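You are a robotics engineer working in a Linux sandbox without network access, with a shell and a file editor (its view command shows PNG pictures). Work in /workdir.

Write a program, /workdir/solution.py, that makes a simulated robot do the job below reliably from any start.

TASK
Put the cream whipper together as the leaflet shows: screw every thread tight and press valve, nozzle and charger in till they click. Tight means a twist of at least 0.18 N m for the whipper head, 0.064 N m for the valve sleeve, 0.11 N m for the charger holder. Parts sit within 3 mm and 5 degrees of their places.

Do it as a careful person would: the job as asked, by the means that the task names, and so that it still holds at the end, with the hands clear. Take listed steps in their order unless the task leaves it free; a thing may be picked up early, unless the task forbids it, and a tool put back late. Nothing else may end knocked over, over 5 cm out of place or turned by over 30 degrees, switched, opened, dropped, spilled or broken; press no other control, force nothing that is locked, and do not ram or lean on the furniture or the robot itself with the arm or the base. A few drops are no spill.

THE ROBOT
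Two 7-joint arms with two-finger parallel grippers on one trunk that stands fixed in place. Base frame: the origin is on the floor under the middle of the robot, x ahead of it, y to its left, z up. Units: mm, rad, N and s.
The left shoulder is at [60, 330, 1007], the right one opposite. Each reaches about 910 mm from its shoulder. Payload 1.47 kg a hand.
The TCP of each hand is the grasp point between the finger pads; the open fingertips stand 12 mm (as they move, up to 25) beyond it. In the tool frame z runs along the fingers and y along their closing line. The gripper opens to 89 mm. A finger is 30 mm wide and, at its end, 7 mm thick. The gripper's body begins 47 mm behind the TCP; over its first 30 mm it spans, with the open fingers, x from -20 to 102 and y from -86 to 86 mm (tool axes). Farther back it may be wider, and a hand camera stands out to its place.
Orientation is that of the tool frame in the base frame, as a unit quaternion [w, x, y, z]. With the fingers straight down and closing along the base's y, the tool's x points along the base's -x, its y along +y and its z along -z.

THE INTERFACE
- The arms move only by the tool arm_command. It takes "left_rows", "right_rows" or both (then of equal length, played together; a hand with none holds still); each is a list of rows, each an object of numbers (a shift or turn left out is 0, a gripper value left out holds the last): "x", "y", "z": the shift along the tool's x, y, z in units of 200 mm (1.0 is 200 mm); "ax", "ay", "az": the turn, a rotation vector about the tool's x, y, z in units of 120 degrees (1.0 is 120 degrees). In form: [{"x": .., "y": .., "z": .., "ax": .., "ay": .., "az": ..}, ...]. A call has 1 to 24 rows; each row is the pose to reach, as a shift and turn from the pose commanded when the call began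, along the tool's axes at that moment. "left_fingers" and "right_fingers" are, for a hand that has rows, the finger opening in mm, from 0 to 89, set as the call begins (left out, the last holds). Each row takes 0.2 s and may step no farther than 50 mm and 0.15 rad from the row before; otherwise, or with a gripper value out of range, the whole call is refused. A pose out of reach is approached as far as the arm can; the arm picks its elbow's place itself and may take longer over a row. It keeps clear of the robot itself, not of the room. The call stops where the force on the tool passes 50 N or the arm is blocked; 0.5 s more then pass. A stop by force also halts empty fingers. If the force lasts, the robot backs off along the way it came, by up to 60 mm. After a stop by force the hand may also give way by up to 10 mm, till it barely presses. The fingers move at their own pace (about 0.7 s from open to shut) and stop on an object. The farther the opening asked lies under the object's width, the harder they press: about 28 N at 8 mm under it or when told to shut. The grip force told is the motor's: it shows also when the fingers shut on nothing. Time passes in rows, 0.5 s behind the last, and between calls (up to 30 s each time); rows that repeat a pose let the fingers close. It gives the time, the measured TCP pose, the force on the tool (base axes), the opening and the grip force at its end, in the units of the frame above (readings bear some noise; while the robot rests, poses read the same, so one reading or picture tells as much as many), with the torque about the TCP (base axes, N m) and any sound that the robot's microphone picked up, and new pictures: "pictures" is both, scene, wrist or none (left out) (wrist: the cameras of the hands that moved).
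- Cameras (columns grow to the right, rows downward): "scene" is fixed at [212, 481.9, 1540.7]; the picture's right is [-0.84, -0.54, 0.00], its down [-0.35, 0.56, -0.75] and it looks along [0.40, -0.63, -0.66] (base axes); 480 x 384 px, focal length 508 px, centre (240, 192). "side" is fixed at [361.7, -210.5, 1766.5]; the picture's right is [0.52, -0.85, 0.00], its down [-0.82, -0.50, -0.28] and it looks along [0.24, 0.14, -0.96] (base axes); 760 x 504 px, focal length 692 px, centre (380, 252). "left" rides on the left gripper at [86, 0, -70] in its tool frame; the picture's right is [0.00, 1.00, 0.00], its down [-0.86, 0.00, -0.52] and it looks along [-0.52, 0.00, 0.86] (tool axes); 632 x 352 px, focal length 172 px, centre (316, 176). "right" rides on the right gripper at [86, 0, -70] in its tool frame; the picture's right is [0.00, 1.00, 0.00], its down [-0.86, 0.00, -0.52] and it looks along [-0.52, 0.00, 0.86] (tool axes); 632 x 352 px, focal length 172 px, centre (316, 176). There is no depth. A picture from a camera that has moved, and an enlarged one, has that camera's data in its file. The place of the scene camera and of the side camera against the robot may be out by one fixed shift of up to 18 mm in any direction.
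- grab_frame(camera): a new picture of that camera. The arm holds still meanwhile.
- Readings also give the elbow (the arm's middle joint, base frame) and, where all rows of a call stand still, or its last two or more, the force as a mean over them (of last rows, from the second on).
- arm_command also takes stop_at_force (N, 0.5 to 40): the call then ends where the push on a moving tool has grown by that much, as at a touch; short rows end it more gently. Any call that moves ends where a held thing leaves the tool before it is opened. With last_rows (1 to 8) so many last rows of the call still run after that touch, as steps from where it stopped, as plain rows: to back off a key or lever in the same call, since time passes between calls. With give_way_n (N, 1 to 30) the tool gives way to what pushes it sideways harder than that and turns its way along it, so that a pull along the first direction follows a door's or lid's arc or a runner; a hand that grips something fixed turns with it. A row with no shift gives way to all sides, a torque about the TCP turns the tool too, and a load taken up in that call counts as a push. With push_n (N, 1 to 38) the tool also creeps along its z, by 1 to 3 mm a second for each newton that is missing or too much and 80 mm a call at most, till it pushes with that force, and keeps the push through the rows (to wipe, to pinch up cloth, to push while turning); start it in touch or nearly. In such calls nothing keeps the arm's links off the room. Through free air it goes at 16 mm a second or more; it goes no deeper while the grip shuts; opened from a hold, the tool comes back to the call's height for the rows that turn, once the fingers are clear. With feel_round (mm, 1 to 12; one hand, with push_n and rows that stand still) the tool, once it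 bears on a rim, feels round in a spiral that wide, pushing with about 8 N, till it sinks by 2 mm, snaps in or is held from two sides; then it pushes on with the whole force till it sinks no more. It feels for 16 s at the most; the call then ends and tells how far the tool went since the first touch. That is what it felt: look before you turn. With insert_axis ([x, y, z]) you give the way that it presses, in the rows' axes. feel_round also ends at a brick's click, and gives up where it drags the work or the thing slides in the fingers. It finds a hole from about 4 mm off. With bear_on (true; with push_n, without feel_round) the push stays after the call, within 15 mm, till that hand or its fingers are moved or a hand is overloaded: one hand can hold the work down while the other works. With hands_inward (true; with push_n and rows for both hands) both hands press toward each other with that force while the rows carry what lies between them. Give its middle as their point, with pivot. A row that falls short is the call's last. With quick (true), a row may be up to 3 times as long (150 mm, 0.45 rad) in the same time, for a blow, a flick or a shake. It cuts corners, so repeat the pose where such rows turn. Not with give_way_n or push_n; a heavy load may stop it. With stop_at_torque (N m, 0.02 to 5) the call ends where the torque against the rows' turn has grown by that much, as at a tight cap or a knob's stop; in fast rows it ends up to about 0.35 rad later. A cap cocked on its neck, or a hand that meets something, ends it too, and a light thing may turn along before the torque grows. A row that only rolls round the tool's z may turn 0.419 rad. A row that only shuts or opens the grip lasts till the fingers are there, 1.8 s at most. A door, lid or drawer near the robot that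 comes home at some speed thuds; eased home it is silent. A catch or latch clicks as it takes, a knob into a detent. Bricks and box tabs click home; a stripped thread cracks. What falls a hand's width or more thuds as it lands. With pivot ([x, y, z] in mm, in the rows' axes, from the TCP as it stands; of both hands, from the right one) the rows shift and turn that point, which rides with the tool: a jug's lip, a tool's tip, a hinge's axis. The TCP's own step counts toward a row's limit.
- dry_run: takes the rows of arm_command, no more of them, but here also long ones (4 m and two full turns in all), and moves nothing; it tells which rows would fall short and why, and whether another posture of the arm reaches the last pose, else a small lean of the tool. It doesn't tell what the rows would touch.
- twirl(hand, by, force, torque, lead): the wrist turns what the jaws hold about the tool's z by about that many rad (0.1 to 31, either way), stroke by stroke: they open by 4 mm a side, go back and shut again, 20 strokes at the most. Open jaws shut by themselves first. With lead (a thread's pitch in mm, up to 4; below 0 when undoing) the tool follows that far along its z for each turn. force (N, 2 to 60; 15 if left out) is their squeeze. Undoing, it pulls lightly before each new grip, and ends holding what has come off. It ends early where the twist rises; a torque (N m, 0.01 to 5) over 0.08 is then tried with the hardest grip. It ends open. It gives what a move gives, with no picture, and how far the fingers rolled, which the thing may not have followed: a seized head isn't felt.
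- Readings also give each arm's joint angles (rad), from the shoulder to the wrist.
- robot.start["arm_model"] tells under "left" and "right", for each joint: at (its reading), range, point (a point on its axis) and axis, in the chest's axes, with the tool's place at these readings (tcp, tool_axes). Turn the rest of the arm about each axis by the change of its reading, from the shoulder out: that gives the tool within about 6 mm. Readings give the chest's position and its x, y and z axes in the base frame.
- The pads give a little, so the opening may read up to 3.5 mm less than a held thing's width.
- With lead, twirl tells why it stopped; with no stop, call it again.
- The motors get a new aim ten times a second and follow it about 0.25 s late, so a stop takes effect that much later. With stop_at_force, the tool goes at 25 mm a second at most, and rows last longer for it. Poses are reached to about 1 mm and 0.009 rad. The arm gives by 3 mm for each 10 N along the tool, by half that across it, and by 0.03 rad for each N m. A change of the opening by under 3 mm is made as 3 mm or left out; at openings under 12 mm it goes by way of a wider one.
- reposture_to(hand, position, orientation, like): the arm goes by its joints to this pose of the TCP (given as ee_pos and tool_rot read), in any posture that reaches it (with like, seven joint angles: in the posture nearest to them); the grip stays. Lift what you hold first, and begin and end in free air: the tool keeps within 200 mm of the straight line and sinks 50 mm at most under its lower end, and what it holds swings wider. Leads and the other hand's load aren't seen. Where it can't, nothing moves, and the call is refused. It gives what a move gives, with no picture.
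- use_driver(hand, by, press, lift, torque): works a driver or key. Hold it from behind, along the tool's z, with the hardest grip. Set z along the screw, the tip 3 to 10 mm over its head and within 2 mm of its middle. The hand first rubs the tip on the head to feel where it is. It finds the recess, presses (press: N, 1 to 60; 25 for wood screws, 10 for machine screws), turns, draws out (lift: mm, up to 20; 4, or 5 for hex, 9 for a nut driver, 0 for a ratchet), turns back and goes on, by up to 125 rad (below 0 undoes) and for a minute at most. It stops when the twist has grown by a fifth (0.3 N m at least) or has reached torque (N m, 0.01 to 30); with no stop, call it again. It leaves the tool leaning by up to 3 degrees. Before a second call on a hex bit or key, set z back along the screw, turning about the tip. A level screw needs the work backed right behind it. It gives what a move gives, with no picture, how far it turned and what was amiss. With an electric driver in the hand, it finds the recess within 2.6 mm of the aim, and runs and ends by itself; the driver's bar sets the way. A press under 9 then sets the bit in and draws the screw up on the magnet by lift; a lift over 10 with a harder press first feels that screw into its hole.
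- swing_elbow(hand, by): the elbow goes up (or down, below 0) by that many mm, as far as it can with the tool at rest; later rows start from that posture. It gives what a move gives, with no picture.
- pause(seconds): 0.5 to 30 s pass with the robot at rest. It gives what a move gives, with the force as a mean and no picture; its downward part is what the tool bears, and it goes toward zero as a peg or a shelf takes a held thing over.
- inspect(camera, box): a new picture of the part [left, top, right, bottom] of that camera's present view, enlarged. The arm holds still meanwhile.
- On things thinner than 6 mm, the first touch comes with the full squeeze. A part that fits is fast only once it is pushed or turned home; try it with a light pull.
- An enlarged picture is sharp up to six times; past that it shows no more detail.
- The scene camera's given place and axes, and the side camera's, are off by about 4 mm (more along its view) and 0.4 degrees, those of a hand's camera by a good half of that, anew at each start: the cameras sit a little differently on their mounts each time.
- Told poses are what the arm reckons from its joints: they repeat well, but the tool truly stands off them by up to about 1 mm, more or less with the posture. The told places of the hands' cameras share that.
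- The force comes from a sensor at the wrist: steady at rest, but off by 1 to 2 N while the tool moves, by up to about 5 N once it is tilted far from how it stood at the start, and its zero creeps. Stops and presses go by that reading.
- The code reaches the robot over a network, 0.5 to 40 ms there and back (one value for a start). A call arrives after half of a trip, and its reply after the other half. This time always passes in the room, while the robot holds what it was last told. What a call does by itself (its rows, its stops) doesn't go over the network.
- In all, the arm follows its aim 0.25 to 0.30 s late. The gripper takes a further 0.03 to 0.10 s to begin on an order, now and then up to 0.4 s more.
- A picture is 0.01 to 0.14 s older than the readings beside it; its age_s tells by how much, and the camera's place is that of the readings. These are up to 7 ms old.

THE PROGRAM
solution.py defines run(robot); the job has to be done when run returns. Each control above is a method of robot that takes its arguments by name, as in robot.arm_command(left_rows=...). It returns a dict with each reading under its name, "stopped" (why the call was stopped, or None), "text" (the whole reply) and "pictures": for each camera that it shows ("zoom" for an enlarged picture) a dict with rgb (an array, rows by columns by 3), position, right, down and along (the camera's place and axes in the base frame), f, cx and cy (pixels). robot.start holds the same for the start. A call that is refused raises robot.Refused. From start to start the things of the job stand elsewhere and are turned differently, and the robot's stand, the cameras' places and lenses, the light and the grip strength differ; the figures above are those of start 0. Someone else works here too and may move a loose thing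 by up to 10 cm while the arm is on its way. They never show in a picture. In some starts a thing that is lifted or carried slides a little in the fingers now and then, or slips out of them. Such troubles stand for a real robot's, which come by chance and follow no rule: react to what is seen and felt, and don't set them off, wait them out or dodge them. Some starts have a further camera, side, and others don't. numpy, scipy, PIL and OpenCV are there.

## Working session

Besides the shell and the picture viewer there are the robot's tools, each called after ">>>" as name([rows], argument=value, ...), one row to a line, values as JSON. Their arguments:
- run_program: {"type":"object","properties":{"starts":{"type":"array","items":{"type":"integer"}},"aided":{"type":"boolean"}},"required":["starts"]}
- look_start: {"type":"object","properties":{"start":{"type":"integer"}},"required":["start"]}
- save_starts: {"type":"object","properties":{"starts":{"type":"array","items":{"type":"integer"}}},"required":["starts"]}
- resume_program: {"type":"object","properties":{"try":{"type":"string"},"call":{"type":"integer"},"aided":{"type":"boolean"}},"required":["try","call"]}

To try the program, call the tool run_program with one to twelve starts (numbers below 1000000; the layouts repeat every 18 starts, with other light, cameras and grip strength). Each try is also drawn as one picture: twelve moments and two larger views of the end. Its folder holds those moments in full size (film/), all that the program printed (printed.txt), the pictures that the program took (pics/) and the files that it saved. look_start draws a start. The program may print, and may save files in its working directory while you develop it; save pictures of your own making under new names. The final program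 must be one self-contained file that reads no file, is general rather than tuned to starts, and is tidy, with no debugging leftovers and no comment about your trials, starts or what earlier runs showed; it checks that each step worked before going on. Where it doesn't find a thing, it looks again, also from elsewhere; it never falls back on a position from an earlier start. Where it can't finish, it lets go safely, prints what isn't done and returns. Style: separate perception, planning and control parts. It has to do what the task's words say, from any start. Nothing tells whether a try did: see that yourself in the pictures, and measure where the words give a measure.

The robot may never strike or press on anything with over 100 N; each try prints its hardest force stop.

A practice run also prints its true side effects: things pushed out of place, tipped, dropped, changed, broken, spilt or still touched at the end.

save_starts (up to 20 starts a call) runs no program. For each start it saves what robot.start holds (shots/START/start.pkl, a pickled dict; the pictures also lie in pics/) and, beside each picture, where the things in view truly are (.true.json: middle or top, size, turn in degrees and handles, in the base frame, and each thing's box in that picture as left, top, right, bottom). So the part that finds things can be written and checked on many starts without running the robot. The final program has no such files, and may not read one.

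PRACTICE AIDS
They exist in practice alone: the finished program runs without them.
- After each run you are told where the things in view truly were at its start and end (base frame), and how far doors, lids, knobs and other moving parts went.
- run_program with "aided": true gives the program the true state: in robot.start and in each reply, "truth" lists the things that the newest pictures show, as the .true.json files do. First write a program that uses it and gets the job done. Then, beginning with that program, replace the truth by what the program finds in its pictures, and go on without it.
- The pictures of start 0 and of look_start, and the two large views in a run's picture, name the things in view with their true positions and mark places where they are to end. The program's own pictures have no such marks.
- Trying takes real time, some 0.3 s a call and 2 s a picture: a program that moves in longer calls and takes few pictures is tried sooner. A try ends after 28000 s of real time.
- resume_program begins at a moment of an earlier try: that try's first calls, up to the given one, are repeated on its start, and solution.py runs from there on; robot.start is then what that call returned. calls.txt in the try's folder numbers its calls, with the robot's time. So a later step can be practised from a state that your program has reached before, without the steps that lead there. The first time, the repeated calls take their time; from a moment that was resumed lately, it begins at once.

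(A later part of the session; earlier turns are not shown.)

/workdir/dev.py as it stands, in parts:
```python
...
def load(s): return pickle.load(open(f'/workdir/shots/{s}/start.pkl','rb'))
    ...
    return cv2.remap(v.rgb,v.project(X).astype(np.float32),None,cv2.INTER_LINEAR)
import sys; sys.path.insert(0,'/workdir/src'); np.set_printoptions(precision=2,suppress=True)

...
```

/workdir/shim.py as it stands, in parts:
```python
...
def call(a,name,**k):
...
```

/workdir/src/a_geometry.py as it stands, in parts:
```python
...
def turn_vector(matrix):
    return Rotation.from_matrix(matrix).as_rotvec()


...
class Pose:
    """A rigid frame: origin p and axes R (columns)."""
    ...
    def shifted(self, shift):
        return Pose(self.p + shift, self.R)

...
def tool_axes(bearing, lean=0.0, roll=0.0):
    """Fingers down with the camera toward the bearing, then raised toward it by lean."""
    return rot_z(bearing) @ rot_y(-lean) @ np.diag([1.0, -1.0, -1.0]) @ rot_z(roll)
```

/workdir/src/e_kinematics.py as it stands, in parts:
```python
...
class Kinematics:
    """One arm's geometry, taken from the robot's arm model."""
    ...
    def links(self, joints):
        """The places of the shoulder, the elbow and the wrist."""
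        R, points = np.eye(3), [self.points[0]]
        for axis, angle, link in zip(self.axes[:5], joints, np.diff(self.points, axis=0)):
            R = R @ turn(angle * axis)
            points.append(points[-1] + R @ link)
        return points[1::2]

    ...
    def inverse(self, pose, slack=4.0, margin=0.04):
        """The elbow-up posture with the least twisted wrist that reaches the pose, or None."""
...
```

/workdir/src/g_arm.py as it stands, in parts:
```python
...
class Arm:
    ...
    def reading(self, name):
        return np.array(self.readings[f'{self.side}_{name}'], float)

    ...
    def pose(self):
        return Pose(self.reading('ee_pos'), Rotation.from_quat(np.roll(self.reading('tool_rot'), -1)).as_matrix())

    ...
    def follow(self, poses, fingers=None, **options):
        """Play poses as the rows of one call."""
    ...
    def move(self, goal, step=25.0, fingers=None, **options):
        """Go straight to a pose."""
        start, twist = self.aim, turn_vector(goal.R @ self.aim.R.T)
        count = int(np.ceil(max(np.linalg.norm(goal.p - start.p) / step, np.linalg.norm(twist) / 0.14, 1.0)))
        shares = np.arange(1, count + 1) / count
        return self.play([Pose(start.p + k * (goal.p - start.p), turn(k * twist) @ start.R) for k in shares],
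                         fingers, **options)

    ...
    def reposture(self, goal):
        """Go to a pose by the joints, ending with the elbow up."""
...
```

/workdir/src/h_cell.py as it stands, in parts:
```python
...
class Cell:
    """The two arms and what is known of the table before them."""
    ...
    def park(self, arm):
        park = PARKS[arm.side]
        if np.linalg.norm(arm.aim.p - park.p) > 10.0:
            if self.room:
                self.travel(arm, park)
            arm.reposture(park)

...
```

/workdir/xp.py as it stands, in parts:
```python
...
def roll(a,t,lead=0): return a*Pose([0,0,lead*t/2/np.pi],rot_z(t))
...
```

```bash
cd /workdir; ls runs | tail -5; ls runs/032_start3; cat runs/032_start3/log.txt | cut -c1-190 | head -150
```

```text
028_start3
029_start3
030_start3
031_start3
032_start3
calls.txt
dev.pkl
film
film.png
log.txt
pics
printed.txt
solution.py
trace.txt
    0 #0 -
    0 #0 SURVEY
   11 #27   survey bottle at [ 710.9 -233.4  847.5] tilt0 az-0 ERR[-0.1  1.6  0.5] t0
   11 #27   survey head at [ 665.1 -136.9  798.6] tilt7 az88 ERR[ 1.1  1.1 -1.4] t0 dyaw-1
   11 #27   survey seal at [662.6 -56.1 794.8] tilt3 az-0 ERR[ 0.6  1.9 -0.2] t0
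   11 #27   survey holder at [ 556.1 -111.3  791.4] tilt89 az143 ERR[ 0.1  1.7 -2.6] t90
   11 #27   survey charger at [669.5 179.  794.4] tilt89 az139 ERR[-1.5  0.   5.4] t90
   11 #27   survey sleeve at [618.1 163.9 792.2] tilt81 az-111 ERR[0.1 3.9 1.2] t90
   11 #27   survey nozzle at [530.8  68.3 790.9] tilt87 az82 ERR[-0.2  2.3  2.9] t90
   11 #27   survey valve at [510.9 138.1 788.2] tilt92 az-143 ERR[-0.1  2.1  1.2] t90
   11 #27   room 497.5 233.0 [787.5 125.  780. ] [ 809.5 -211.   780. ] [645.4  30.1 780. ]
   11 #27 -
   30 #31   see head at [ 664.4 -138.   801.2] tilt3 az89 ERR[ 0.4 -0.   1.2] t0 dyaw-0 s0.76 [29, 31]
   30 #31 -
   34 #35   see holder at [ 556.5 -112.8  794.1] tilt89 az-37 ERR[0.5 0.2 0.1] t90 s0.71 [33, 35]
   34 #35 -
   39 #39   see seal at [661.6 -57.7 795.3] tilt1 az1 ERR[-0.4  0.3  0.3] t0 s0.96 [37, 39]
   39 #39 -
   43 #43   see nozzle at [530.3  66.9 789.8] tilt87 az82 ERR[-0.7  0.9  1.8] t90 s0.95 [41, 43]
   43 #43 -
   46 #47   see valve at [510.9 136.8 787. ] tilt91 az-142 ERR[-0.1  0.8 -0. ] t90 s0.95 [45, 47]
   46 #47 -
   51 #51   see charger at [670.5 179.2 789.1] tilt90 az139 ERR[-0.5  0.2  0.1] t90 s0.87 [49, 51]
   51 #51 -
   56 #55   see sleeve at [617.5 160.6 791.2] tilt89 az-110 ERR[-0.5  0.6  0.2] t90 s0.68 [53, 55]
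   56 #55 -
   61 #59   see bottle at [ 710.8 -234.6  847.5] tilt0 az-0 ERR[-0.2  0.4  0.5] t0 s0.70 [57, 59]
   61 #59 PICK right bottle cost0.0 open55 lean0
   64 #62   confirm bottle at [ 710.8 -234.2  847.5] tilt0 az0 ERR[-0.2  0.8  0.5] t0
   71 #66   holds w42.0 f27.9
   71 #66 PUT [ 627.5 -304.9  847.5]
   76 #70 -
   82 #74   see valve at [510.8 136.6 787.1] tilt92 az-143 ERR[-0.2  0.6  0.1] t90 s0.94 [72, 74]
   82 #74 PICK right valve cost0.1 open27 lean2
   85 #77   confirm valve at [510.8 136.5 787.2] tilt93 az-144 ERR[-0.2  0.5  0.2] t90
   93 #83   holds w13.7 f24.0
   93 #83 PUT [597.5  73.  796.8]
  101 #87 -
  108 #91   see valve at [598.1  73.7 797.9] tilt97 az-44 ERR[0.1 0.7 0.9] t90 s1.00 [89, 91]
  108 #91 -
  122 #102   see sleeve at [617.7 159.5 791.3] tilt89 az-111 ERR[-0.3 -0.5  0.3] t90 s0.78 [100, 102]
  122 #102 PICK left sleeve cost0.2 open35 lean1
  125 #105 >> Setback: the sleeve has moved.
  125 #105 -
  131 #109   see sleeve at [555.  145.7 798.2] tilt176 az68 ERR[  3.  -18.3   7.2] t90 s0.34 [107, 109]
  134 #113   see sleeve at [551.8 163.8 791.1] tilt89 az117 ERR[-0.2 -0.2  0.1] t90 s0.73 [111, 113]
  134 #113 PICK left sleeve cost0.1 open35 lean1
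  139 #117   confirm sleeve at [551.9 164.  791.1] tilt90 az117 ERR[-0.1  0.   0.1] t90
  145 #121   holds w21.6 f24.9
  145 #121 PUT [617.5  33.  801. ]
  158 #126 -
  170 #132   see sleeve at [615.6  32.2 801.7] tilt96 az-46 ERR[0.6 0.2 0.7] t90 s0.78 [130, 132]
  170 #132 -
  174 #136   see valve at [597.8  73.6 797.9] tilt97 az-43 ERR[-0.2  0.6  0.9] t90 s0.93 [134, 136]
  174 #136 PICK right valve cost0.4 open27 lean0
  180 #140   confirm valve at [597.8  73.6 798. ] tilt97 az-43 ERR[-0.2  0.6  1. ] t90
  188 #146   holds w13.7 f26.1
  188 #146 PUT [597.5  -7.  796.8]
  195 #150 -
  201 #154   see valve at [594.4 -14.5 798. ] tilt98 az-46 ERR[0.4 0.5 1. ] t90 s0.98 [152, 154]
  201 #154 -
  217 #160   see charger at [670.7 177.5 789. ] tilt90 az138 ERR[-0.3 -1.5 -0. ] t90 s0.88 [158, 160]
  217 #160 PICK left charger cost0.3 open31 lean0
  225 #164   confirm charger at [670.7 178.6 789.1] tilt90 az138 ERR[-0.3 -0.4  0.1] t90
  231 #168   holds w17.6 f25.3
  231 #168 PUT [ 557.5 -187.   789. ]
  244 #172 -
  254 #178   see charger at [ 557.6 -186.4  789.1] tilt89 az135 ERR[-0.4  0.6  0.1] t90 s0.89 [176, 178]
  254 #178 -
  258 #182   see charger at [ 557.3 -186.6  789.2] tilt89 az135 ERR[-0.7  0.4  0.2] t90 s0.90 [180, 182]
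  258 #182 PICK right charger cost0.2 open31 lean1
  264 #185   confirm charger at [ 557.2 -186.7  789.3] tilt89 az135 ERR[-0.8  0.3  0.3] t90
  272 #191   holds w17.6 f21.5
  272 #191 PUT [ 697.5 -207.   789. ]
  282 #195 -
  287 #199   see charger at [ 696.6 -208.2  789. ] tilt90 az44 ERR[ 0.6 -0.2 -0. ] t90 s0.86 [197, 199]
  287 #199 -
  287 #199 STEADY
  291 #203   see bottle at [ 628.5 -305.3  847.6] tilt0 az0 ERR[ 0.5 -0.3  0.6] t0 s0.61 [201, 203]
  291 #203   whipper s0.61 bottle at [ 628.5 -305.3  847.6] tilt0 az0 ERR[ 0.5 -0.3  0.6] t0
  302 #209   whipper s0.65 bottle at [ 627.6 -303.2  847.6] tilt0 az0 ERR[-0.4  1.8  0.6] t0
  308 #211   steady w61.3 f27.9 [ 628.5 -305.4  780. ]
  308 #211 -
  314 #215   see seal at [661.6 -57.6 795.3] tilt1 az1 ERR[-0.4  0.4  0.3] t0 s0.97 [213, 215]
  314 #215 PICK right seal cost0.1 open55 lean1
  318 #218   confirm seal at [661.9 -57.6 795.7] tilt2 az-4 ERR[-0.1  0.4  0.7] t0
  326 #224   holds w26.9 f3.1
  326 #224   route 3 8s [662.2 -57.9 841.6] [ 568.6 -303.1  959.5]
  339 #226   whipper s0.74 bottle at [ 626.2 -306.4  847.6] tilt0 az0 ERR[ 0.2 -0.4 -0.4] t1
  339 #227   inhand s0.57 seal at [ 570.  -303.9  939.6] tilt4 az-12 ERR[-0.   0.1  0.6] t2 moved [-0.3 -0.  -0.1] 3.9deg 227
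  345 #231   lower True off [ 0.5 -0.2  5.6]
  348 #233 -
  353 #237   see seal at [ 628.1 -304.8  913.1] tilt2 az-11 ERR[0.1 1.2 0.1] t0 s0.95 [235, 237]
  353 #237   whipper s0.56 bottle at [ 628.5 -304.9  847.6] tilt0 az0 ERR[0.5 0.1 0.6] t0
  353 #237 >> The seal is fitted.
  353 #237 -
  360 #241   see head at [ 663.9 -137.9  800.1] tilt0 az90 ERR[-0.1  0.1  0.1] t0 dyaw1 s0.79 [239, 241]
  360 #241 PICK right head cost0.0 open69 lean0
  364 #244   confirm head at [ 664.  -137.8  800.8] tilt1 az89 ERR[-0.   0.2  0.8] t0 dyaw0
  372 #250   holds w56.8 f27.9
  377 #252   whipper s0.75 bottle at [ 628.1 -305.4  847.6] tilt0 az0 ERR[ 0.1 -0.4  0.6] t0
  377 #253   inhand s0.75 head at [ 688.7 -270.9  952.5] tilt2 az-73 ERR[-0.3  0.1 -0.5] t1 dyaw-2 moved [0.2 0.  0.7] 1.5deg 253
  385 #258   lower True off [0.4 0.4 9.7]
  387 #260 -
  396 #265   see head at [ 636.1 -301.7  929.3] tilt2 az-72 ERR[-0.9  0.3  0.3] t0 dyaw-0 s0.77 [263, 265]
  396 #265   whipper s0.45 bottle at [ 628.4 -304.3  847.6] tilt0 az0 ERR[ 0.4  0.7 -0.4] t0
  396 #265 SCREW head
  484 #325   stroke 3.23 True 137 257 367
  484 #325   turned 2.93
  486 #327 -
  493 #331   see head at [ 635.9 -303.5  920.3] tilt2 az-87 ERR[-0.1  0.5  0.3] t0 dyaw0 s0.79 [329, 331]
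  493 #331   whipper s0.42 bottle at [ 627.9 -304.2  847.6] tilt0 az0 ERR[-0.1  0.8 -0.4] t0
  493 #331 >> The head is fitted.
  493 #331 -
  502 #335   see valve at [593.4 -13.9 798.4] tilt100 az-45 ERR[-0.6  0.1  1.4] t90 s0.93 [333, 335]
  506 #339   see valve at [594.1 -14.1 798.1] tilt98 az-45 ERR[ 0.1 -0.1  1.1] t90 s0.94 [337, 339]
  506 #339 PICK right valve cost0.4 open27 lean0
  510 #342   confirm valve at [594.6 -14.7 798.1] tilt98 az-45 ERR[ 0.6 -0.7  1.1] t90
  518 #348   holds w13.2 f21.9
  518 #348 PUT [597.5 -27.  796.8]
  525 #352 -
  529 #356   see valve at [600.3 -27.5 797.2] tilt93 az-0 ERR[0.3 0.5 0.2] t90 s0.97 [354, 356]
  529 #356 PICK right valve cost0.5 open27 lean3
  534 #360   confirm valve at [600.3 -27.5 797.2] tilt92 az-1 ERR[0.3 0.5 0.2] t90
  542 #366   holds w13.2 f26.9
  552 #369   whipper s0.35 head at [ 635.8 -302.8  920.1] tilt0 az-87 ERR[-0.2  1.2  0.1] t0 dyaw0
  552 #370   inhand s0.60 valve at [ 631.9 -377.8  966.2] tilt6 az93 ERR[-0.1  0.2  0.2] t3 moved [-1.1 -0.1  0.4] 5.9deg 370
  563 #376   heard snap in ['push', 'lower', 'put_on']
  563 #376   lower True off [ 0.6 -1.2 -1.9]
  565 #378 -
  572 #382   see valve at [ 626.4 -288.   941. ] tilt2 az93 ERR[-0.6  0.  -0. ] t0 s0.96 [380, 382]
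  572 #382   whipper s0.67 head at [ 636.3 -302.8  920.1] tilt0 az-86 ERR[0.3 1.2 0.1] t0 dyaw1
  572 #382 >> The valve is fitted.
  572 #382 -
  577 #385 >> Setback: the hand fell short of its goal.
  577 #385 -
  577 #386 >> Setback: the hand fell short of its goal.
  577 #386 -
  578 #387 >> Setback: the hand fell short of its goal.
  578 #387 -
  579 #388 >> Setback: the hand fell short of its goal.
  579 #388 -
  580 #389 >> Setback: the hand fell short of its goal.
  580 #389 -
  580 #390 >> Setback: the hand fell short of its goal.
  580 #390 -
  581 #391 >> Setback: the hand fell short of its goal.
  581 #391 -
  582 #392 >> Setback: the hand fell short of its goal.
  582 #392 -
```

```bash
cd /workdir; awk '{print}' runs/032_start3/trace.txt | cut -c1-150 | sed -n '1,45p'; echo ...; grep -n "" runs/032_start3/trace.txt | tail -62 | cut -c1-170 | head -42
```

```text
1 3.5 l repos reposture<park<look_out p[ 329.3  329.9 1120.2] b0 l12 err234.9 dq0.01 F[ 0.2 -0.2  0.1] Tz0.000 w88.8/0.0   
2 7.7 r repos reposture<look_out<calibrate p[ 455.3 -179.7 1154.9] b0 l31 err98.8 dq0.01 F[ 0.   0.  -0.2] Tz0.010 w88.8/0.0   
6 8.7 r repos reposture<look_out<survey p[ 455.2 -179.7 1154.9] b0 l31 err0.4 dq0.01 F[ 0.2 -0.1 -0.1] Tz0.010 w88.8/0.1   
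17 10.9 r repos reposture<look_out<survey p[ 454.4  120.5 1154.5] b-0 l31 err300.5 dq0.02 F[0.2 0.  0. ] Tz0.000 w88.8/0.1   
28 27.9 r arm_c travel<examine<lay_out p[560.7 -64.9 872.1] b17 l17 err354.1 dq0.08 F[ 0.6 -0.1  0.1] Tz0.020 w88.8/0.0   
30 29.6 r arm_c travel<examine<lay_out p[ 621.7 -260.   872.6] b17 l17 err203.2 dq0.09 F[ 0.3 -0.1  0.2] Tz0.010 w88.8/0.0   
32 32.9 r arm_c travel<examine<lay_out p[ 518.  -239.6  870.6] b24 l17 err106.6 dq0.04 F[ 0.3  0.  -0.2] Tz0.020 w88.8/0.1   
34 34.5 r arm_c travel<examine<lay_out p[435.2 -52.8 869.9] b24 l17 err204.4 dq0.24 F[0.6 0.1 0.1] Tz0.030 w88.8/0.1   
36 36.7 r arm_c travel<examine<lay_out p[539.6  -0.4 876. ] b24 l17 err116.7 dq0.16 F[-0.3  0.1 -0.1] Tz-0.010 w88.8/0.1   
38 39.2 r arm_c travel<examine<lay_out p[ 624.2 -185.6  874.2] b24 l17 err203.0 dq0.15 F[ 0.3 -0.1  0. ] Tz0.010 w88.8/0.1   
40 40.9 r arm_c travel<examine<lay_out p[530.8 -65.2 869.4] b40 l17 err153.5 dq0.28 F[ 0.4 -0.3  0.1] Tz0.010 w88.8/0.1   
42 43.3 r arm_c travel<examine<lay_out p[399.7  89.9 869.5] b40 l17 err203.2 dq0.33 F[0.1 0.  0. ] Tz0.000 w88.8/0.0   
44 44.6 r arm_c travel<examine<lay_out p[377.7 146.1 866.6] b46 l17 err59.7 dq0.35 F[-0.3  0.3  0. ] Tz-0.020 w88.8/0.0   
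46 46.3 r arm_c travel<examine<lay_out p[524.8   5.  867.1] b46 l17 err204.4 dq0.36 F[0.4 0.5 0.2] Tz0.010 w88.8/0.1   
48 48.7 r arm_c travel<examine<lay_out p[669.1  45.  873.6] b40 l17 err150.4 dq0.26 F[0.4 0.1 0.1] Tz0.000 w88.8/0.0   
50 51.1 r arm_c travel<examine<lay_out p[538.  201.2 873.5] b40 l17 err203.4 dq0.21 F[ 0.4  0.4 -0.2] Tz0.000 w88.8/0.0   
52 53.1 r arm_c travel<examine<lay_out p[484.2 180.6 870.9] b41 l17 err57.5 dq0.23 F[ 0.2  0.  -0.2] Tz0.000 w88.8/0.1   
54 55.6 r arm_c travel<examine<lay_out p[618.5  28.5 870.8] b41 l17 err202.4 dq0.27 F[-0.2  0.  -0.1] Tz-0.020 w88.8/0.0   
56 59.4 r arm_c travel<examine<move_bottle p[ 610.3 -144.7  925.6] b8 l17 err180.4 dq0.09 F[-0.2  0.3  0.1] Tz-0.010 w88.8/0.1   
58 61.1 r arm_c travel<examine<move_bottle p[ 640.9 -345.7  925.8] b8 l17 err202.8 dq0.01 F[0.  0.6 0. ] Tz-0.010 w88.8/0.1   
60 63.0 r arm_c grip<spread<pick p[ 640.6 -346.3  925.5] b8 l17 err1.0 dq0.00 F[ 0.   0.  -0.1] Tz0.000 w54.9/0.1   
61 64.4 r arm_c travel<pick<move_bottle p[ 710.6 -234.3  967.7] b13 l0 err139.4 dq0.04 F[ 0.5 -0.3  0.5] Tz0.010 w54.9/0.0   
63 65.6 r arm_c go<go_exactly<pick p[ 710.6 -234.   959.9] b13 l0 err8.0 dq0.04 F[ 0.3 -0.4  0.3] Tz0.000 w54.9/0.1   
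64 68.8 r arm_c touch<pick<move_bottle p[ 711.1 -233.7  922.2] b13 l0 err37.7 dq0.04 F[ 0.1 -0.1 -0.2] Tz0.000 w54.9/0.1   
65 69.7 r arm_c grip<pick<move_bottle p[ 711.2 -233.9  922.4] b13 l0 err0.7 dq0.04 F[ 0.3 -0.3  0.5] Tz0.000 w42.0/28.2   
66 70.7 r arm_c go<pick<move_bottle p[ 710.9 -233.7  936.8] b13 l0 err14.0 dq0.04 F[ 0.1 -0.3 -3.3] Tz-0.010 w42.0/27.9   
67 72.2 r arm_c travel<put_down<move_bottle p[ 627.9 -304.6  937. ] b13 l0 err108.7 dq0.02 F[ 0.6  0.  -3. ] Tz0.000 w42.0/28.3   
68 74.2 r arm_c touch<put_down<move_bottle p[ 628.2 -304.5  922.6] b13 l0 err14.5 dq0.02 F[ 0.3  0.3 -2.7] Tz0.000 w42.0/27.2   
69 75.2 r arm_c grip<let_go<put_down p[ 628.3 -304.5  922.9] b13 l0 err0.5 dq0.02 F[-0.1  0.2 -0.1] Tz0.000 w54.0/0.1   
70 76.5 r arm_c go<let_go<put_down p[ 627.7 -303.8  968.7] b13 l0 err45.6 dq0.02 F[ 0.  -0.2  0. ] Tz0.000 w54.0/0.1   
71 79.5 r arm_c travel<examine<relay p[524.1   3.9 865.5] b46 l17 err341.3 dq0.28 F[ 0.2 -0.3 -0.4] Tz0.000 w54.0/0.0   
73 81.9 r arm_c travel<examine<relay p[378.3 144.6 865.5] b46 l17 err202.9 dq0.28 F[ 0.3  0.6 -0.1] Tz-0.010 w54.0/0.0   
75 84.1 r arm_c grip<spread<pick p[377.5 145.7 865.6] b46 l17 err0.4 dq0.28 F[ 0.   0.  -0.1] Tz0.010 w26.9/0.1   
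76 85.3 r arm_c travel<pick<relay p[504.4 132.5 851.9] b37 l2 err128.5 dq0.23 F[-0.1  0.4  0.6] Tz0.010 w26.9/0.1   
78 86.2 r arm_c go<go_exactly<pick p[505.2 132.9 843.9] b36 l2 err7.6 dq0.23 F[0.5 0.6 0.2] Tz0.010 w26.9/0.1   
79 86.9 r arm_c go<go_exactly<pick p[505.2 132.1 843.1] b36 l2 err1.1 dq0.22 F[ 0.3  0.  -0.4] Tz0.000 w26.9/0.1   
80 87.7 r arm_c go<go_exactly<pick p[505.1 132.2 843.1] b37 l2 err0.1 dq0.23 F[ 0.  -0.1 -0.2] Tz0.010 w26.9/0.0   
81 90.8 r arm_c touch<pick<relay p[505.8 132.8 806.3] b37 l2 err37.2 dq0.22 F[0.3 0.2 0. ] Tz0.010 w26.9/0.1   
82 91.8 r arm_c grip<pick<relay p[505.8 132.8 806.2] b37 l2 err0.6 dq0.22 F[ 0.3  0.2 -0.1] Tz0.010 w13.7/23.7   
83 93.0 r arm_c go<pick<relay p[505.9 132.7 829.9] b37 l2 err23.4 dq0.22 F[ 0.6  0.5 -0.9] Tz0.010 w13.7/24.0   
84 96.2 r arm_c travel<put_down<relay p[600.6  69.2 840.1] b135 l0 err114.4 dq0.49 F[ 0.6  0.1 -0.6] Tz0.000 w13.7/23.5   
85 99.1 r arm_c touch<put_down<relay p[601.1  68.9 816.8] b135 l0 err23.9 dq0.48 F[ 0.3 -0.1 -0.2] Tz0.010 w13.7/23.5   
86 100.1 r arm_c grip<let_go<put_down p[601.2  68.8 816.7] b135 l1 err0.5 dq0.48 F[0.3 0.3 0.2] Tz0.010 w25.2/0.1   
87 101.4 r arm_c go<let_go<put_down p[600.1  69.8 861. ] b135 l1 err44.3 dq0.50 F[ 0.4  0.2 -0.4] Tz0.000 w25.2/0.1   
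88 105.0 r arm_c travel<examine<lay_out p[589.3 -61.2 874.9] b37 l17 err132.0 dq0.27 F[ 0.  -0.2 -0.1] Tz0.010 w25.2/0.1   
...
245:341 509.9 r arm_c travel<pick<relay p[597.6 -18.4 861.5] b-45 l0 err76.3 dq0.75 F[0.7 0.7 0. ] Tz-0.010 w26.3/0.1   
246:343 510.8 r arm_c go<go_exactly<pick p[598.  -19.3 854. ] b-45 l0 err8.1 dq0.74 F[-0.2  0.5 -0.3] Tz-0.010 w26.0/0.2   
247:344 511.6 r arm_c go<go_exactly<pick p[598.  -17.5 854.3] b-45 l0 err1.8 dq0.74 F[ 0.2  0.6 -0.5] Tz-0.010 w26.3/0.0   
248:345 512.4 r arm_c go<go_exactly<pick p[599.  -18.5 854.3] b-45 l0 err1.4 dq0.73 F[0.  0.4 0.1] Tz-0.020 w26.3/0.1   
249:346 515.5 r arm_c touch<pick<relay p[598.2 -19.3 816.3] b-45 l1 err37.7 dq0.70 F[0.1 0.5 0.2] Tz0.000 w26.0/0.1   
250:347 516.5 r arm_c grip<pick<relay p[598.2 -19.4 816.3] b-45 l1 err1.3 dq0.70 F[-0.2  0.6  0.3] Tz-0.010 w13.2/22.3   
251:348 517.6 r arm_c go<pick<relay p[598.2 -19.2 840.7] b-45 l1 err23.7 dq0.73 F[ 0.4  0.4 -0.3] Tz-0.020 w13.2/21.9   
252:349 519.6 r arm_c travel<put_down<relay p[600.3 -27.5 843.2] b-0 l8 err9.7 dq0.84 F[ 0.5  0.4 -0.3] Tz-0.020 w13.2/21.7   
253:350 522.6 r arm_c touch<put_down<relay p[599.9 -27.9 818.3] b-0 l8 err24.3 dq0.81 F[ 0.6  0.2 -0.1] Tz-0.030 w13.2/22.2   
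254:351 523.5 r arm_c grip<let_go<put_down p[600.9 -27.7 818.7] b-0 l8 err0.7 dq0.81 F[ 0.4  0.5 -0.5] Tz-0.020 w25.2/0.1   
255:352 524.9 r arm_c go<let_go<put_down p[594.9 -27.8 863.1] b-0 l8 err44.9 dq0.85 F[ 0.2  0.3 -0.2] Tz-0.020 w25.2/0.0   
256:353 526.7 r arm_c travel<examine<fit_next p[596.5 -92.8 894.8] b29 l17 err73.0 dq1.11 F[ 0.8  0.9 -0.7] Tz-0.030 w25.2/0.1   
257:355 528.9 r arm_c travel<examine<fit_next p[473.5  18.5 875.5] b29 l17 err167.2 dq1.13 F[ 0.5  0.3 -0.6] Tz-0.020 w25.2/0.0   
258:357 531.1 r arm_c grip<spread<pick p[471.8  19.  875.5] b29 l17 err0.4 dq1.13 F[ 0.2  0.4 -0.2] Tz-0.020 w33.3/0.1   
259:358 532.1 r arm_c grip<spread<pick p[471.9  19.  875.6] b29 l17 err0.5 dq1.13 F[ 0.1  0.2 -0.2] Tz-0.030 w26.3/0.1   
260:359 534.0 r arm_c travel<pick<fit_next p[619.2 -28.9 860.8] b-0 l3 err155.7 dq0.82 F[ 0.1  0.9 -0.7] Tz-0.010 w26.3/0.1   
261:361 534.9 r arm_c go<go_exactly<pick p[619.6 -28.5 854.9] b-1 l3 err7.3 dq0.84 F[ 0.2  0.8 -0.2] Tz-0.010 w26.3/0.0   
262:362 535.7 r arm_c go<go_exactly<pick p[618.6 -27.5 853.5] b-0 l3 err2.0 dq0.84 F[0.3 0.4 0. ] Tz-0.010 w26.3/0.1   
263:363 536.5 r arm_c go<go_exactly<pick p[620.1 -28.  853.1] b-0 l3 err1.6 dq0.84 F[0. 0. 0.] Tz-0.010 w26.3/0.1   
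264:364 539.6 r arm_c touch<pick<fit_next p[618.1 -28.4 817. ] b-0 l3 err37.2 dq0.81 F[ 0.4  0.6 -0.6] Tz0.000 w26.3/0.0   
265:365 540.6 r arm_c grip<pick<fit_next p[618.1 -28.5 817.1] b-0 l3 err0.9 dq0.81 F[ 0.3  0.5 -0.3] Tz0.000 w13.2/26.6   
266:366 541.7 r arm_c go<pick<fit_next p[618.1 -28.2 840.8] b-0 l3 err23.6 dq0.81 F[ 0.5  0.1 -0.5] Tz-0.010 w13.2/26.9   
267:367 549.5 r arm_c travel<put_on<fit_next p[ 687.5 -346.4  924.8] b53 l43 err336.8 dq1.22 F[ 0.2  0.8 -0.6] Tz0.020 w13.2/27.0   
268:368 552.5 r arm_c travel<put_on<fit_next p[ 633.  -398.7  984.3] b93 l90 err96.6 dq1.58 F[ 0.4  0.6 -0.7] Tz0.030 w13.2/26.5   
269:371 554.7 r arm_c go<put_on<fit_next p[ 627.  -307.1  986.9] b93 l84 err91.8 dq1.58 F[ 0.4  0.7 -0.7] Tz0.020 w13.2/27.1   
270:372 555.5 r arm_c go<go_exactly<put_on p[ 627.  -306.5  978.8] b93 l84 err8.5 dq1.57 F[ 0.7  0.5 -0.6] Tz0.090 w13.2/26.5   
271:373 556.3 r arm_c go<go_exactly<put_on p[ 626.9 -306.   977.9] b93 l84 err1.0 dq1.57 F[ 0.5  0.6 -0.5] Tz0.060 w13.2/26.0   
272:374 557.0 r arm_c go<go_exactly<put_on p[ 627.4 -307.   978.4] b93 l84 err1.2 dq1.57 F[ 0.2  0.8 -0.9] Tz0.010 w13.2/26.5   
273:375 559.4 r arm_c touch<lower<put_on p[ 627.7 -306.3  967.7] b93 l84 err10.6 dq1.55 F[0.9 1.  0.4] Tz0.040 w13.2/26.3  the force on the tool changed by as much as was
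274:376 562.6 r arm_c push<lower<put_on p[ 627.7 -307.5  959.4] b93 l86 err8.4 dq1.54 F[0.4 0.9 0.3] Tz0.010 w13.2/26.4  it sank and bears again, or is held from two side
275:377 563.5 r arm_c grip<let_go<put_on p[ 627.7 -307.5  959.4] b93 l86 err0.0 dq1.54 F[ 0.1  0.9 -0.7] Tz-0.010 w25.2/0.2   
276:378 564.9 r arm_c go<let_go<put_on p[ 629.5 -351.7  962.7] b93 l86 err44.4 dq1.55 F[ 0.5  0.6 -0.6] Tz0.050 w25.2/0.1   
277:379 569.9 r arm_c travel<examine<fit_next p[ 546.5 -395.1 1019. ] b4 l17 err109.6 dq2.07 F[ 0.2  0.8 -0.3] Tz-0.060 w25.2/0.1   
278:381 571.5 r arm_c travel<examine<fit_next p[ 531.5 -191.5 1019.1] b4 l17 err205.0 dq2.35 F[0.7 0.8 0. ] Tz-0.030 w25.2/0.1   
279:383 574.6 r arm_c travel<examine<fit_next p[568.4 -39.6 901. ] b-18 l0 err196.8 dq2.59 F[ 0.4  0.4 -0.4] Tz-0.010 w25.2/0.0   
280:385 576.6 r arm_c travel<examine<fit_next p[514.5  33.8 886.6] b16 l11 err93.0 dq2.60 F[ 0.4  0.7 -0.1] Tz-0.020 w25.2/0.0   
281:386 577.4 r arm_c travel<examine<fit_next p[514.6  33.7 886.6] b16 l11 err0.1 dq2.60 F[0.2 0.6 0. ] Tz-0.030 w25.2/0.0   
282:387 578.1 r arm_c travel<examine<fit_next p[514.6  33.7 886.5] b16 l11 err0.1 dq2.60 F[ 0.3  0.8 -0.2] Tz-0.030 w25.2/0.1   
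283:388 578.9 r arm_c travel<examine<fit_next p[514.6  33.7 886.5] b16 l11 err0.0 dq2.60 F[0.3 0.8 0. ] Tz-0.030 w25.2/0.0   
284:389 579.7 r arm_c travel<examine<fit_next p[514.6  33.7 886.5] b16 l11 err0.0 dq2.60 F[ 0.3  0.5 -0.1] Tz-0.020 w25.2/0.0   
285:390 580.5 r arm_c travel<examine<fit_next p[514.6  33.7 886.5] b16 l11 err0.0 dq2.60 F[0.2 0.4 0.1] Tz-0.010 w25.2/0.2   
286:391 581.3 r arm_c travel<examine<fit_next p[514.6  33.7 886.5] b16 l11 err0.0 dq2.60 F[-0.1  0.7 -0.1] Tz-0.020 w25.2/0.1   
```

```bash
cd /workdir; python - <<'E'
import pickle,numpy as np
np.set_printoptions(precision=2,suppress=True,linewidth=200)
import sys; sys.path[:0]=['src']
from j_job import *
d=pickle.load(open('runs/032_start3/dev.pkl','rb'))
for n,s in d['states'].items():
    r=s['readings']
    if n>386: break
    K=Kinematics(r['arm_model']['right'],Pose(r['chest position'],np.array(r['chest axes']).T))
    p=Pose(r['right_ee_pos'],Rotation.from_quat(np.roll(r['right_tool_rot'],-1)).as_matrix())
    q=K.inverse(p,0,0)
    print(n,np.array(r['right_joint angles']),q,np.array(r['right_elbow']).round(),K.links(q)[1].round() if q is not None else None)
print(K.limits.T, K.signs)
E
```

```text
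0 [ 0.99 -0.42 -0.33  1.89 -0.13  1.65 -2.47] [ 0.53 -0.4   0.    1.9   0.    1.64 -2.61] [  33. -403. 1294.] [   5. -363. 1298.]
27 [ 1.    0.18  0.02  1.44 -0.49  1.25  1.11] [ 1.02  0.18  0.    1.44 -0.49  1.25  1.11] [ 116. -241. 1286.] [ 115. -241. 1286.]
31 [ 0.2   0.26 -0.09  2.1   0.17  0.49 -0.32] [ 0.11  0.26  0.    2.1   0.12  0.49 -0.29] [ 185. -309. 1276.] [ 186. -316. 1277.]
35 [ 0.41 -0.02  0.24  2.48 -0.17  0.4   0.38] [ 0.65 -0.02  0.    2.48 -0.19  0.4   0.39] [  96. -301. 1301.] [  97. -302. 1301.]
39 [ 0.09  0.31  0.15  2.04  0.02  0.51 -0.21] [ 0.24  0.3   0.    2.04  0.11  0.51 -0.27] [ 197. -309. 1270.] [ 194. -297. 1271.]
43 [ 0.57  0.21  0.33  2.2  -0.28  0.46  0.41] [ 0.9   0.19  0.    2.21 -0.14  0.45  0.31] [ 142. -257. 1284.] [ 127. -245. 1285.]
47 [ 0.26  0.31  0.36  2.08 -0.1   0.48 -0.14] [ 0.61  0.29  0.    2.08  0.12  0.48 -0.3 ] [ 187. -277. 1271.] [ 170. -252. 1273.]
51 [ 0.69  0.74  0.21  1.36 -0.27  0.77  0.3 ] [ 0.85  0.73  0.    1.36 -0.06  0.75  0.19] [ 234. -171. 1189.] [ 215. -154. 1191.]
55 [ 0.34  0.57  0.27  1.67 -0.15  0.63 -0.08] [ 0.56  0.55  0.    1.67  0.08  0.63 -0.22] [ 245. -251. 1227.] [ 228. -224. 1229.]
70 [ 0.03  0.33  0.02  1.61 -0.01  1.2  -0.17] [ 0.05  0.33  0.    1.61 -0.    1.2  -0.17] [ 205. -325. 1267.] [ 205. -323. 1267.]
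87 [ 0.35  0.87  0.5   1.14 -0.41  1.22 -1.53] [ 0.64  0.81  0.    1.16 -0.01  1.16 -1.71] [ 291. -220. 1160.] [ 260. -181. 1170.]
91 [ 0.58  0.35  0.26  1.98 -0.26  0.54  0.37] [ 0.82  0.34  0.    1.99 -0.1   0.53  0.26] [ 176. -238. 1265.] [ 159. -223. 1267.]
105 [-0.29 -0.82 -0.01  2.32  0.05  1.45 -0.3 ] [-0.3  -0.82 -0.    2.32  0.06  1.45 -0.31] [-112. -280. 1245.] [-111. -277. 1245.]
126 [-0.29 -0.82 -0.01  2.32  0.05  1.45 -0.3 ] [-0.3  -0.82 -0.    2.32  0.06  1.45 -0.31] [-112. -280. 1245.] [-111. -277. 1245.]
132 [ 0.41  0.33  0.36  2.01 -0.32  0.55  0.41] [ 0.76  0.31  0.    2.02 -0.11  0.52  0.27] [ 181. -256. 1269.] [ 160. -234. 1271.]
150 [ 0.57  0.61  0.03  1.51 -0.19  1.01  1.48] [ 0.59  0.61  0.    1.51 -0.17  1.01  1.46] [ 236. -216. 1218.] [ 234. -213. 1218.]
154 [ 0.08  0.21  0.27  2.16  0.01  0.48 -0.21] [ 0.34  0.21  0.    2.16  0.12  0.48 -0.29] [ 170. -307. 1283.] [ 165. -292. 1283.]
172 [-0.28 -0.82 -0.01  2.32  0.05  1.45 -0.3 ] [-0.3  -0.82 -0.    2.32  0.06  1.45 -0.31] [-112. -281. 1245.] [-110. -277. 1245.]
178 [ 0.05 -0.1   0.48  2.56 -0.09  0.38  0.34] [ 0.52 -0.09  0.    2.56 -0.2   0.38  0.42] [  76. -305. 1303.] [  83. -317. 1304.]
195 [ 0.23  0.75 -0.05  1.3   0.03  1.1  -0.6 ] [ 0.19  0.75  0.    1.3  -0.    1.1  -0.58] [ 292. -279. 1186.] [ 293. -284. 1187.]
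199 [ 0.53  0.29 -0.15  2.08 -0.04  0.48  0.23] [ 0.38  0.29  0.    2.08 -0.12  0.48  0.29] [ 179. -270. 1273.] [ 184. -281. 1273.]
211 [-0.12  0.48 -0.49  1.62  0.94  1.22 -1.89] [-0.5   0.44 -0.    1.64  0.74  1.1  -1.8 ] [ 233. -375. 1245.] [ 210. -412. 1251.]
233 [ 0.58  0.58 -0.78  1.34  0.38  1.5  -0.19] [0.04 0.46 0.   1.35 0.   1.45 0.04] [ 240. -256. 1232.] [ 237. -323. 1246.]
237 [ 0.65 -0.2  -0.8   2.21 -0.12  0.78 -0.14] [-0.19 -0.14 -0.    2.22  0.1   0.78 -0.3 ] [  65. -374. 1301.] [  71. -332. 1305.]
260 [ 0.88  0.58 -1.13  1.54  0.55  1.36  2.31] [0.04 0.33 0.   1.57 0.01 1.25 2.64] [ 212. -222. 1239.] [ 204. -325. 1268.]
327 [ 0.94  0.65 -1.22  1.56  0.61  1.37  1.8 ] [ 0.04  0.32  0.    1.59 -0.    1.22  2.18] [ 213. -205. 1230.] [ 203. -324. 1268.]
331 [ 0.79 -0.24 -0.93  2.21 -0.18  0.79 -0.09] [-0.19 -0.14 -0.    2.21  0.1   0.78 -0.3 ] [  63. -387. 1299.] [  71. -332. 1305.]
352 [-0.14  0.7   0.85  1.65 -0.71  1.    0.97] [ 0.54  0.51  0.    1.69 -0.1   0.84  0.61] [ 278. -320. 1210.] [ 222. -234. 1237.]
378 [-1.19  1.6   1.55  1.36 -0.1   1.46 -1.6 ] [-0.47  0.88 -0.    1.27  1.19  1.96 -2.25] [ 217. -583.  996.] [ 292. -448. 1153.]
382 [-1.98  0.23  2.35  2.15 -0.33  0.9   0.46] [ 0.31 -0.16  0.    2.16 -0.1   0.86  0.29] [  81. -374. 1301.] [  64. -329. 1305.]
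385 [-1.92 -0.39  2.55  1.92  0.29  0.72  0.21] [ 0.68  0.33  0.    1.92 -0.03  0.69  0.43] [ 139. -198. 1262.] [ 172. -240. 1268.]
386 [-1.92 -0.39  2.55  1.92  0.29  0.72  0.21] [ 0.68  0.33  0.    1.92 -0.03  0.69  0.43] [ 139. -198. 1262.] [ 172. -240. 1268.]
[[-3.05 -2.02 -3.05 -0.05 -3.05 -1.66 -3.05]
 [ 3.05  2.06  3.05  3.16  3.05  3.11  3.05]] [1. 1. 1. 1. 1. 1. 1.]
```

```bash
cd /workdir; cp solution.py shim_solution.py; cat > solution.py <<'E'
import sys
sys.path[:0]=['/workdir','/workdir/src']
from j_job import *
np.set_printoptions(precision=2,suppress=True,linewidth=200)
def run(robot):
    c=Cell(robot); a=c.right
    def show(s):
        q=a.kinematics.inverse(a.pose,0,0)
        print(s,'t%.1f'%a.readings['t'],a.pose.p-a.aim.p,'%.3f'%np.linalg.norm(turn_vector(a.pose.R.T@a.aim.R)),a.joints,q,a.reading('elbow').round(),a.kinematics.links(q)[1].round())
    def swing(by):
        r=a.call('swing_elbow',hand='right',by=by); show('swing%d'%by); print('   ',r['stopped'],[k for k in r if 'elbow' in k and k not in('left_elbow','right_elbow')], r['text'][:200].replace('\n',' | '))
    c.park(c.left)
    a.reposture(Pose([560,-100,1060],tool_axes(0.))); show('rep')
    side=Pose([560,-380,1080],tool_axes(np.radians(90),np.radians(90)))
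    a.move(Pose([560,-380,1080],tool_axes(np.radians(90),0.)),45); show('m1')
    a.move(side,45); show('side')
    swing(300)
    a.move(Pose([500,-350,1080],tool_axes(0.,0.3)),45); show('view')
    swing(300)
    a.move(Pose([500,-150,1080],tool_axes(0.,0.3)),45); show('view2')
    swing(300)
    a.move(Pose([600,0,1060],tool_axes(2.,0.)),45); show('far')
    swing(300)
    a.reposture(Pose([600,-100,1080],tool_axes(0.))); show('rep')
    rng=np.random.default_rng(0)
    for i in range(6):
        g=Pose(np.array([600,-100,1080])+rng.normal(size=3)*[40,60,0],tool_axes(rng.normal()*.5))
        a.move(g,45); print('err',a.pose.p-a.aim.p,end=' ')
        a.move(g.shifted(-8*UP),45); print(a.pose.p-a.aim.p,end=' ')
        a.move(g.shifted(-30*UP),3,stop_at_force=5); print(a.pose.p-a.aim.p,end=' ')
        a.move(g.shifted(-40*UP),3,stop_at_force=5); print(a.pose.p-a.aim.p,end=' ')
        a.follow([a.aim]*3); print(a.pose.p-a.aim.p)
E
```

```text
(no output)
```

>>> run_program(starts=[3], aided=true)

```text
start 3: the program ran to its end; ended at 69 s after 42 calls; force stops 0; side effects: none; picture: runs/033_start3/film.png
truly, at the start (base frame, mm): whipper bottle middle [711.0, -235.0, 847.0], turned -111.0 degrees; red seal middle [662.0, -58.0, 795.0], turned 132.0 degrees; whipper head middle [664.0, -138.0, 800.0], turned 89.0 degrees; blue valve middle [511.0, 136.0, 787.0], turned 127.0 degrees; valve sleeve middle [618.0, 160.0, 791.0], turned -20.0 degrees; star nozzle middle [531.0, 66.0, 788.0], turned -8.0 degrees; cream charger middle [671.0, 179.0, 789.0], turned -131.0 degrees; charger holder middle [556.0, -113.0, 794.0], turned -127.0 degrees; whipper parts board middle [645.0, 27.0, 794.0], turned -89.0 degrees
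truly, at the end (base frame, mm): whipper bottle middle [711.0, -235.0, 847.0], turned -111.0 degrees; red seal middle [662.0, -58.0, 795.0], turned 132.0 degrees; whipper head middle [664.0, -138.0, 800.0], turned 89.0 degrees; blue valve middle [511.0, 136.0, 787.0], turned 127.0 degrees; valve sleeve middle [618.0, 160.0, 791.0], turned -20.0 degrees; star nozzle middle [531.0, 66.0, 788.0], turned -8.0 degrees; cream charger middle [671.0, 179.0, 789.0], turned -131.0 degrees; charger holder middle [556.0, -113.0, 794.0], turned -127.0 degrees; whipper parts board middle [645.0, 27.0, 794.0], turned -89.0 degrees; kitchen scale tare button middle [804.0, 65.0, 799.0], slid to -0.0 (shut 0.0, open 2.0); leaflet middle [905.0, -215.0, 913.0], turned -90.0 degrees; kitchen scale middle [890.0, 120.0, 789.0], turned -90.0 degrees
truly, parts that move: kitchen scale tare button slides from 0 (shut) to 2 (open) mm: -0 at the start, -0 to -0 on the way, -0 at the end
 0.03, 0.01] | left_grip_width: 88.8 | left_grip_force: 0.0 | left_
view t17.7 [ 0.1 -0.2  0. ] 0.007 [-0.52 -0.41  0.39  2.18  0.22  1.05 -0.21] [-0.05 -0.37 -0.    2.18  0.02  1.03 -0.06] [   9. -278. 1295.] [   3. -327. 1299.]
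swing300 t18.6 [0.1 0.3 0.1] 0.005 [-0.52 -0.4   0.39  2.17  0.23  1.05 -0.22] [-0.05 -0.37 -0.    2.18  0.02  1.03 -0.06] [   9. -278. 1296.] [   3. -327. 1299.]
    None [] t: 18.6 | left_ee_pos: [329.5, 329.8, 1120.3] | left_tool_rot: [-0.001, 0.995, -0.001, 0.1] | left_force: [0.3, 0.0, 0.0] | left_ft_torque: [0.0, 0.04, 0.0] | left_grip_width: 88.8 | left_grip_force: 0.0 | left_joi
view2 t20.1 [-0.3 -0.1 -0.2] 0.004 [-0.42 -0.33  0.75  2.05  0.15  1.05  0.28] [ 0.44 -0.23  0.    2.05 -0.15  1.05  0.5 ] [  20. -273. 1296.] [  46. -337. 1304.]
swing300 t21.2 [-0.3 -0.3  0. ] 0.002 [-0.17 -0.28  0.54  2.05  0.04  1.05  0.36] [ 0.44 -0.23  0.    2.05 -0.15  1.06  0.5 ] [  29. -298. 1301.] [  46. -337. 1304.]
    None [] t: 21.2 | left_ee_pos: [329.6, 329.8, 1120.2] | left_tool_rot: [-0.001, 0.995, -0.001, 0.1] | left_force: [0.1, 0.1, 0.1] | left_ft_torque: [-0.01, 0.03, 0.01] | left_grip_width: 88.8 | left_grip_force: 0.1 | left_
far t24.8 [-0.1  0.4  0.1] 0.006 [ 0.25  0.72  0.63  0.84 -0.39  1.67 -1.29] [ 0.55  0.65  0.    0.86  0.01  1.63 -1.45] [ 270. -244. 1200.] [ 247. -216. 1208.]
swing300 t25.9 [ 0.4 -0.4  0. ] 0.005 [ 0.35  0.68  0.4   0.85 -0.25  1.65 -1.35] [ 0.55  0.65  0.    0.86  0.    1.63 -1.45] [ 261. -235. 1204.] [ 247. -216. 1209.]
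    None [] t: 25.9 | left_ee_pos: [329.6, 329.7, 1120.3] | left_tool_rot: [-0.001, 0.995, -0.001, 0.1] | left_force: [0.3, 0.0, 0.1] | left_ft_torque: [0.0, 0.05, 0.0] | left_grip_width: 88.8 | left_grip_force: 0.0 | left_joi
rep t28.6 [-0.3  0.   0.3] 0.000 [ 0.39  0.42  0.02  1.16 -0.01  1.56  0.41] [ 0.4   0.42  0.    1.16 -0.    1.56  0.4 ] [ 214. -266. 1253.] [ 214. -264. 1253.]
err [-0.63  0.13 -0.7 ] [-0.83 -0.07  0.2 ] [-0.03  0.23  0.  ] [0.07 0.43 0.7 ] [-0.13  0.53 -0.5 ]
err [-0.77  0.4   0.  ] [-0.57 -0.1  -0.2 ] [-0.27 -0.4   0.  ] [ 0.43 -0.2   0.4 ] [ 0.33 -0.2   0.3 ]
err [ 0.05  0.73 -0.4 ] [-0.35  0.13  0.5 ] [-0.15  0.03  0.4 ] [0.15 0.03 0.  ] [0.05 0.03 0.1 ]
err [-0.7  -0.07 -0.9 ] [0.   0.13 0.5 ] [-0.1   0.23  0.4 ] [-0.1   0.23  0.1 ] [-0.1   0.23  0.  ]
err [ 0.27  0.18 -0.3 ] [-0.33  0.08  0.1 ] [-0.03  0.18  0.1 ] [ 0.17  0.38 -0.2 ] [ 0.07  0.38 -0.1 ]
err [ 0.44 -0.49  0.4 ] [-0.66  0.31  1.1 ] [0.44 0.11 0.  ] [-0.16 -0.29 -0.5 ] [-0.16 -0.19 -0.3 ]
```

```bash
cd /workdir; head -8 runs/033_start3/printed.txt | cut -c1-220
```

```text
rep t7.5 [ 0.1  0.1 -0.3] 0.004 [ 0.43  0.26  0.01  1.45 -0.01  1.43  0.43] [ 0.43  0.26  0.    1.45 -0.    1.43  0.43] [ 173. -278. 1277.] [ 173. -278. 1277.]
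m1 t10.5 [0.4 0.  0. ] 0.003 [ 0.03  0.09 -0.14  1.62  0.01  1.44 -1.68] [-0.1   0.08 -0.    1.62 -0.    1.44 -1.67] [ 137. -335. 1294.] [ 137. -338. 1295.]
side t13.5 [-0.1 -0.1  0.4] 0.000 [-0.5   0.54 -0.13  1.56  1.28  2.12 -2.2 ] [-0.6   0.54 -0.    1.57  1.24  2.07 -2.19] [ 228. -430. 1231.] [ 221. -439. 1232.]
swing300 t14.3 [-0.1 -0.2 -0.4] 0.000 [-0.5   0.54 -0.13  1.57  1.28  2.12 -2.2 ] [-0.6   0.54 -0.    1.57  1.24  2.07 -2.19] [ 228. -430. 1231.] [ 222. -440. 1232.]
    None [] t: 14.3 | left_ee_pos: [329.5, 329.8, 1120.3] | left_tool_rot: [-0.001, 0.995, -0.001, 0.1] | left_force: [0.2, -0.1, 0.2] | left_ft_torque: [0.01, 0.03, 0.01] | left_grip_width: 88.8 | left_grip_force: 0.0 |
view t17.7 [ 0.1 -0.2  0. ] 0.007 [-0.52 -0.41  0.39  2.18  0.22  1.05 -0.21] [-0.05 -0.37 -0.    2.18  0.02  1.03 -0.06] [   9. -278. 1295.] [   3. -327. 1299.]
swing300 t18.6 [0.1 0.3 0.1] 0.005 [-0.52 -0.4   0.39  2.17  0.23  1.05 -0.22] [-0.05 -0.37 -0.    2.18  0.02  1.03 -0.06] [   9. -278. 1296.] [   3. -327. 1299.]
    None [] t: 18.6 | left_ee_pos: [329.5, 329.8, 1120.3] | left_tool_rot: [-0.001, 0.995, -0.001, 0.1] | left_force: [0.3, 0.0, 0.0] | left_ft_torque: [0.0, 0.04, 0.0] | left_grip_width: 88.8 | left_grip_force: 0.0 | le
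```

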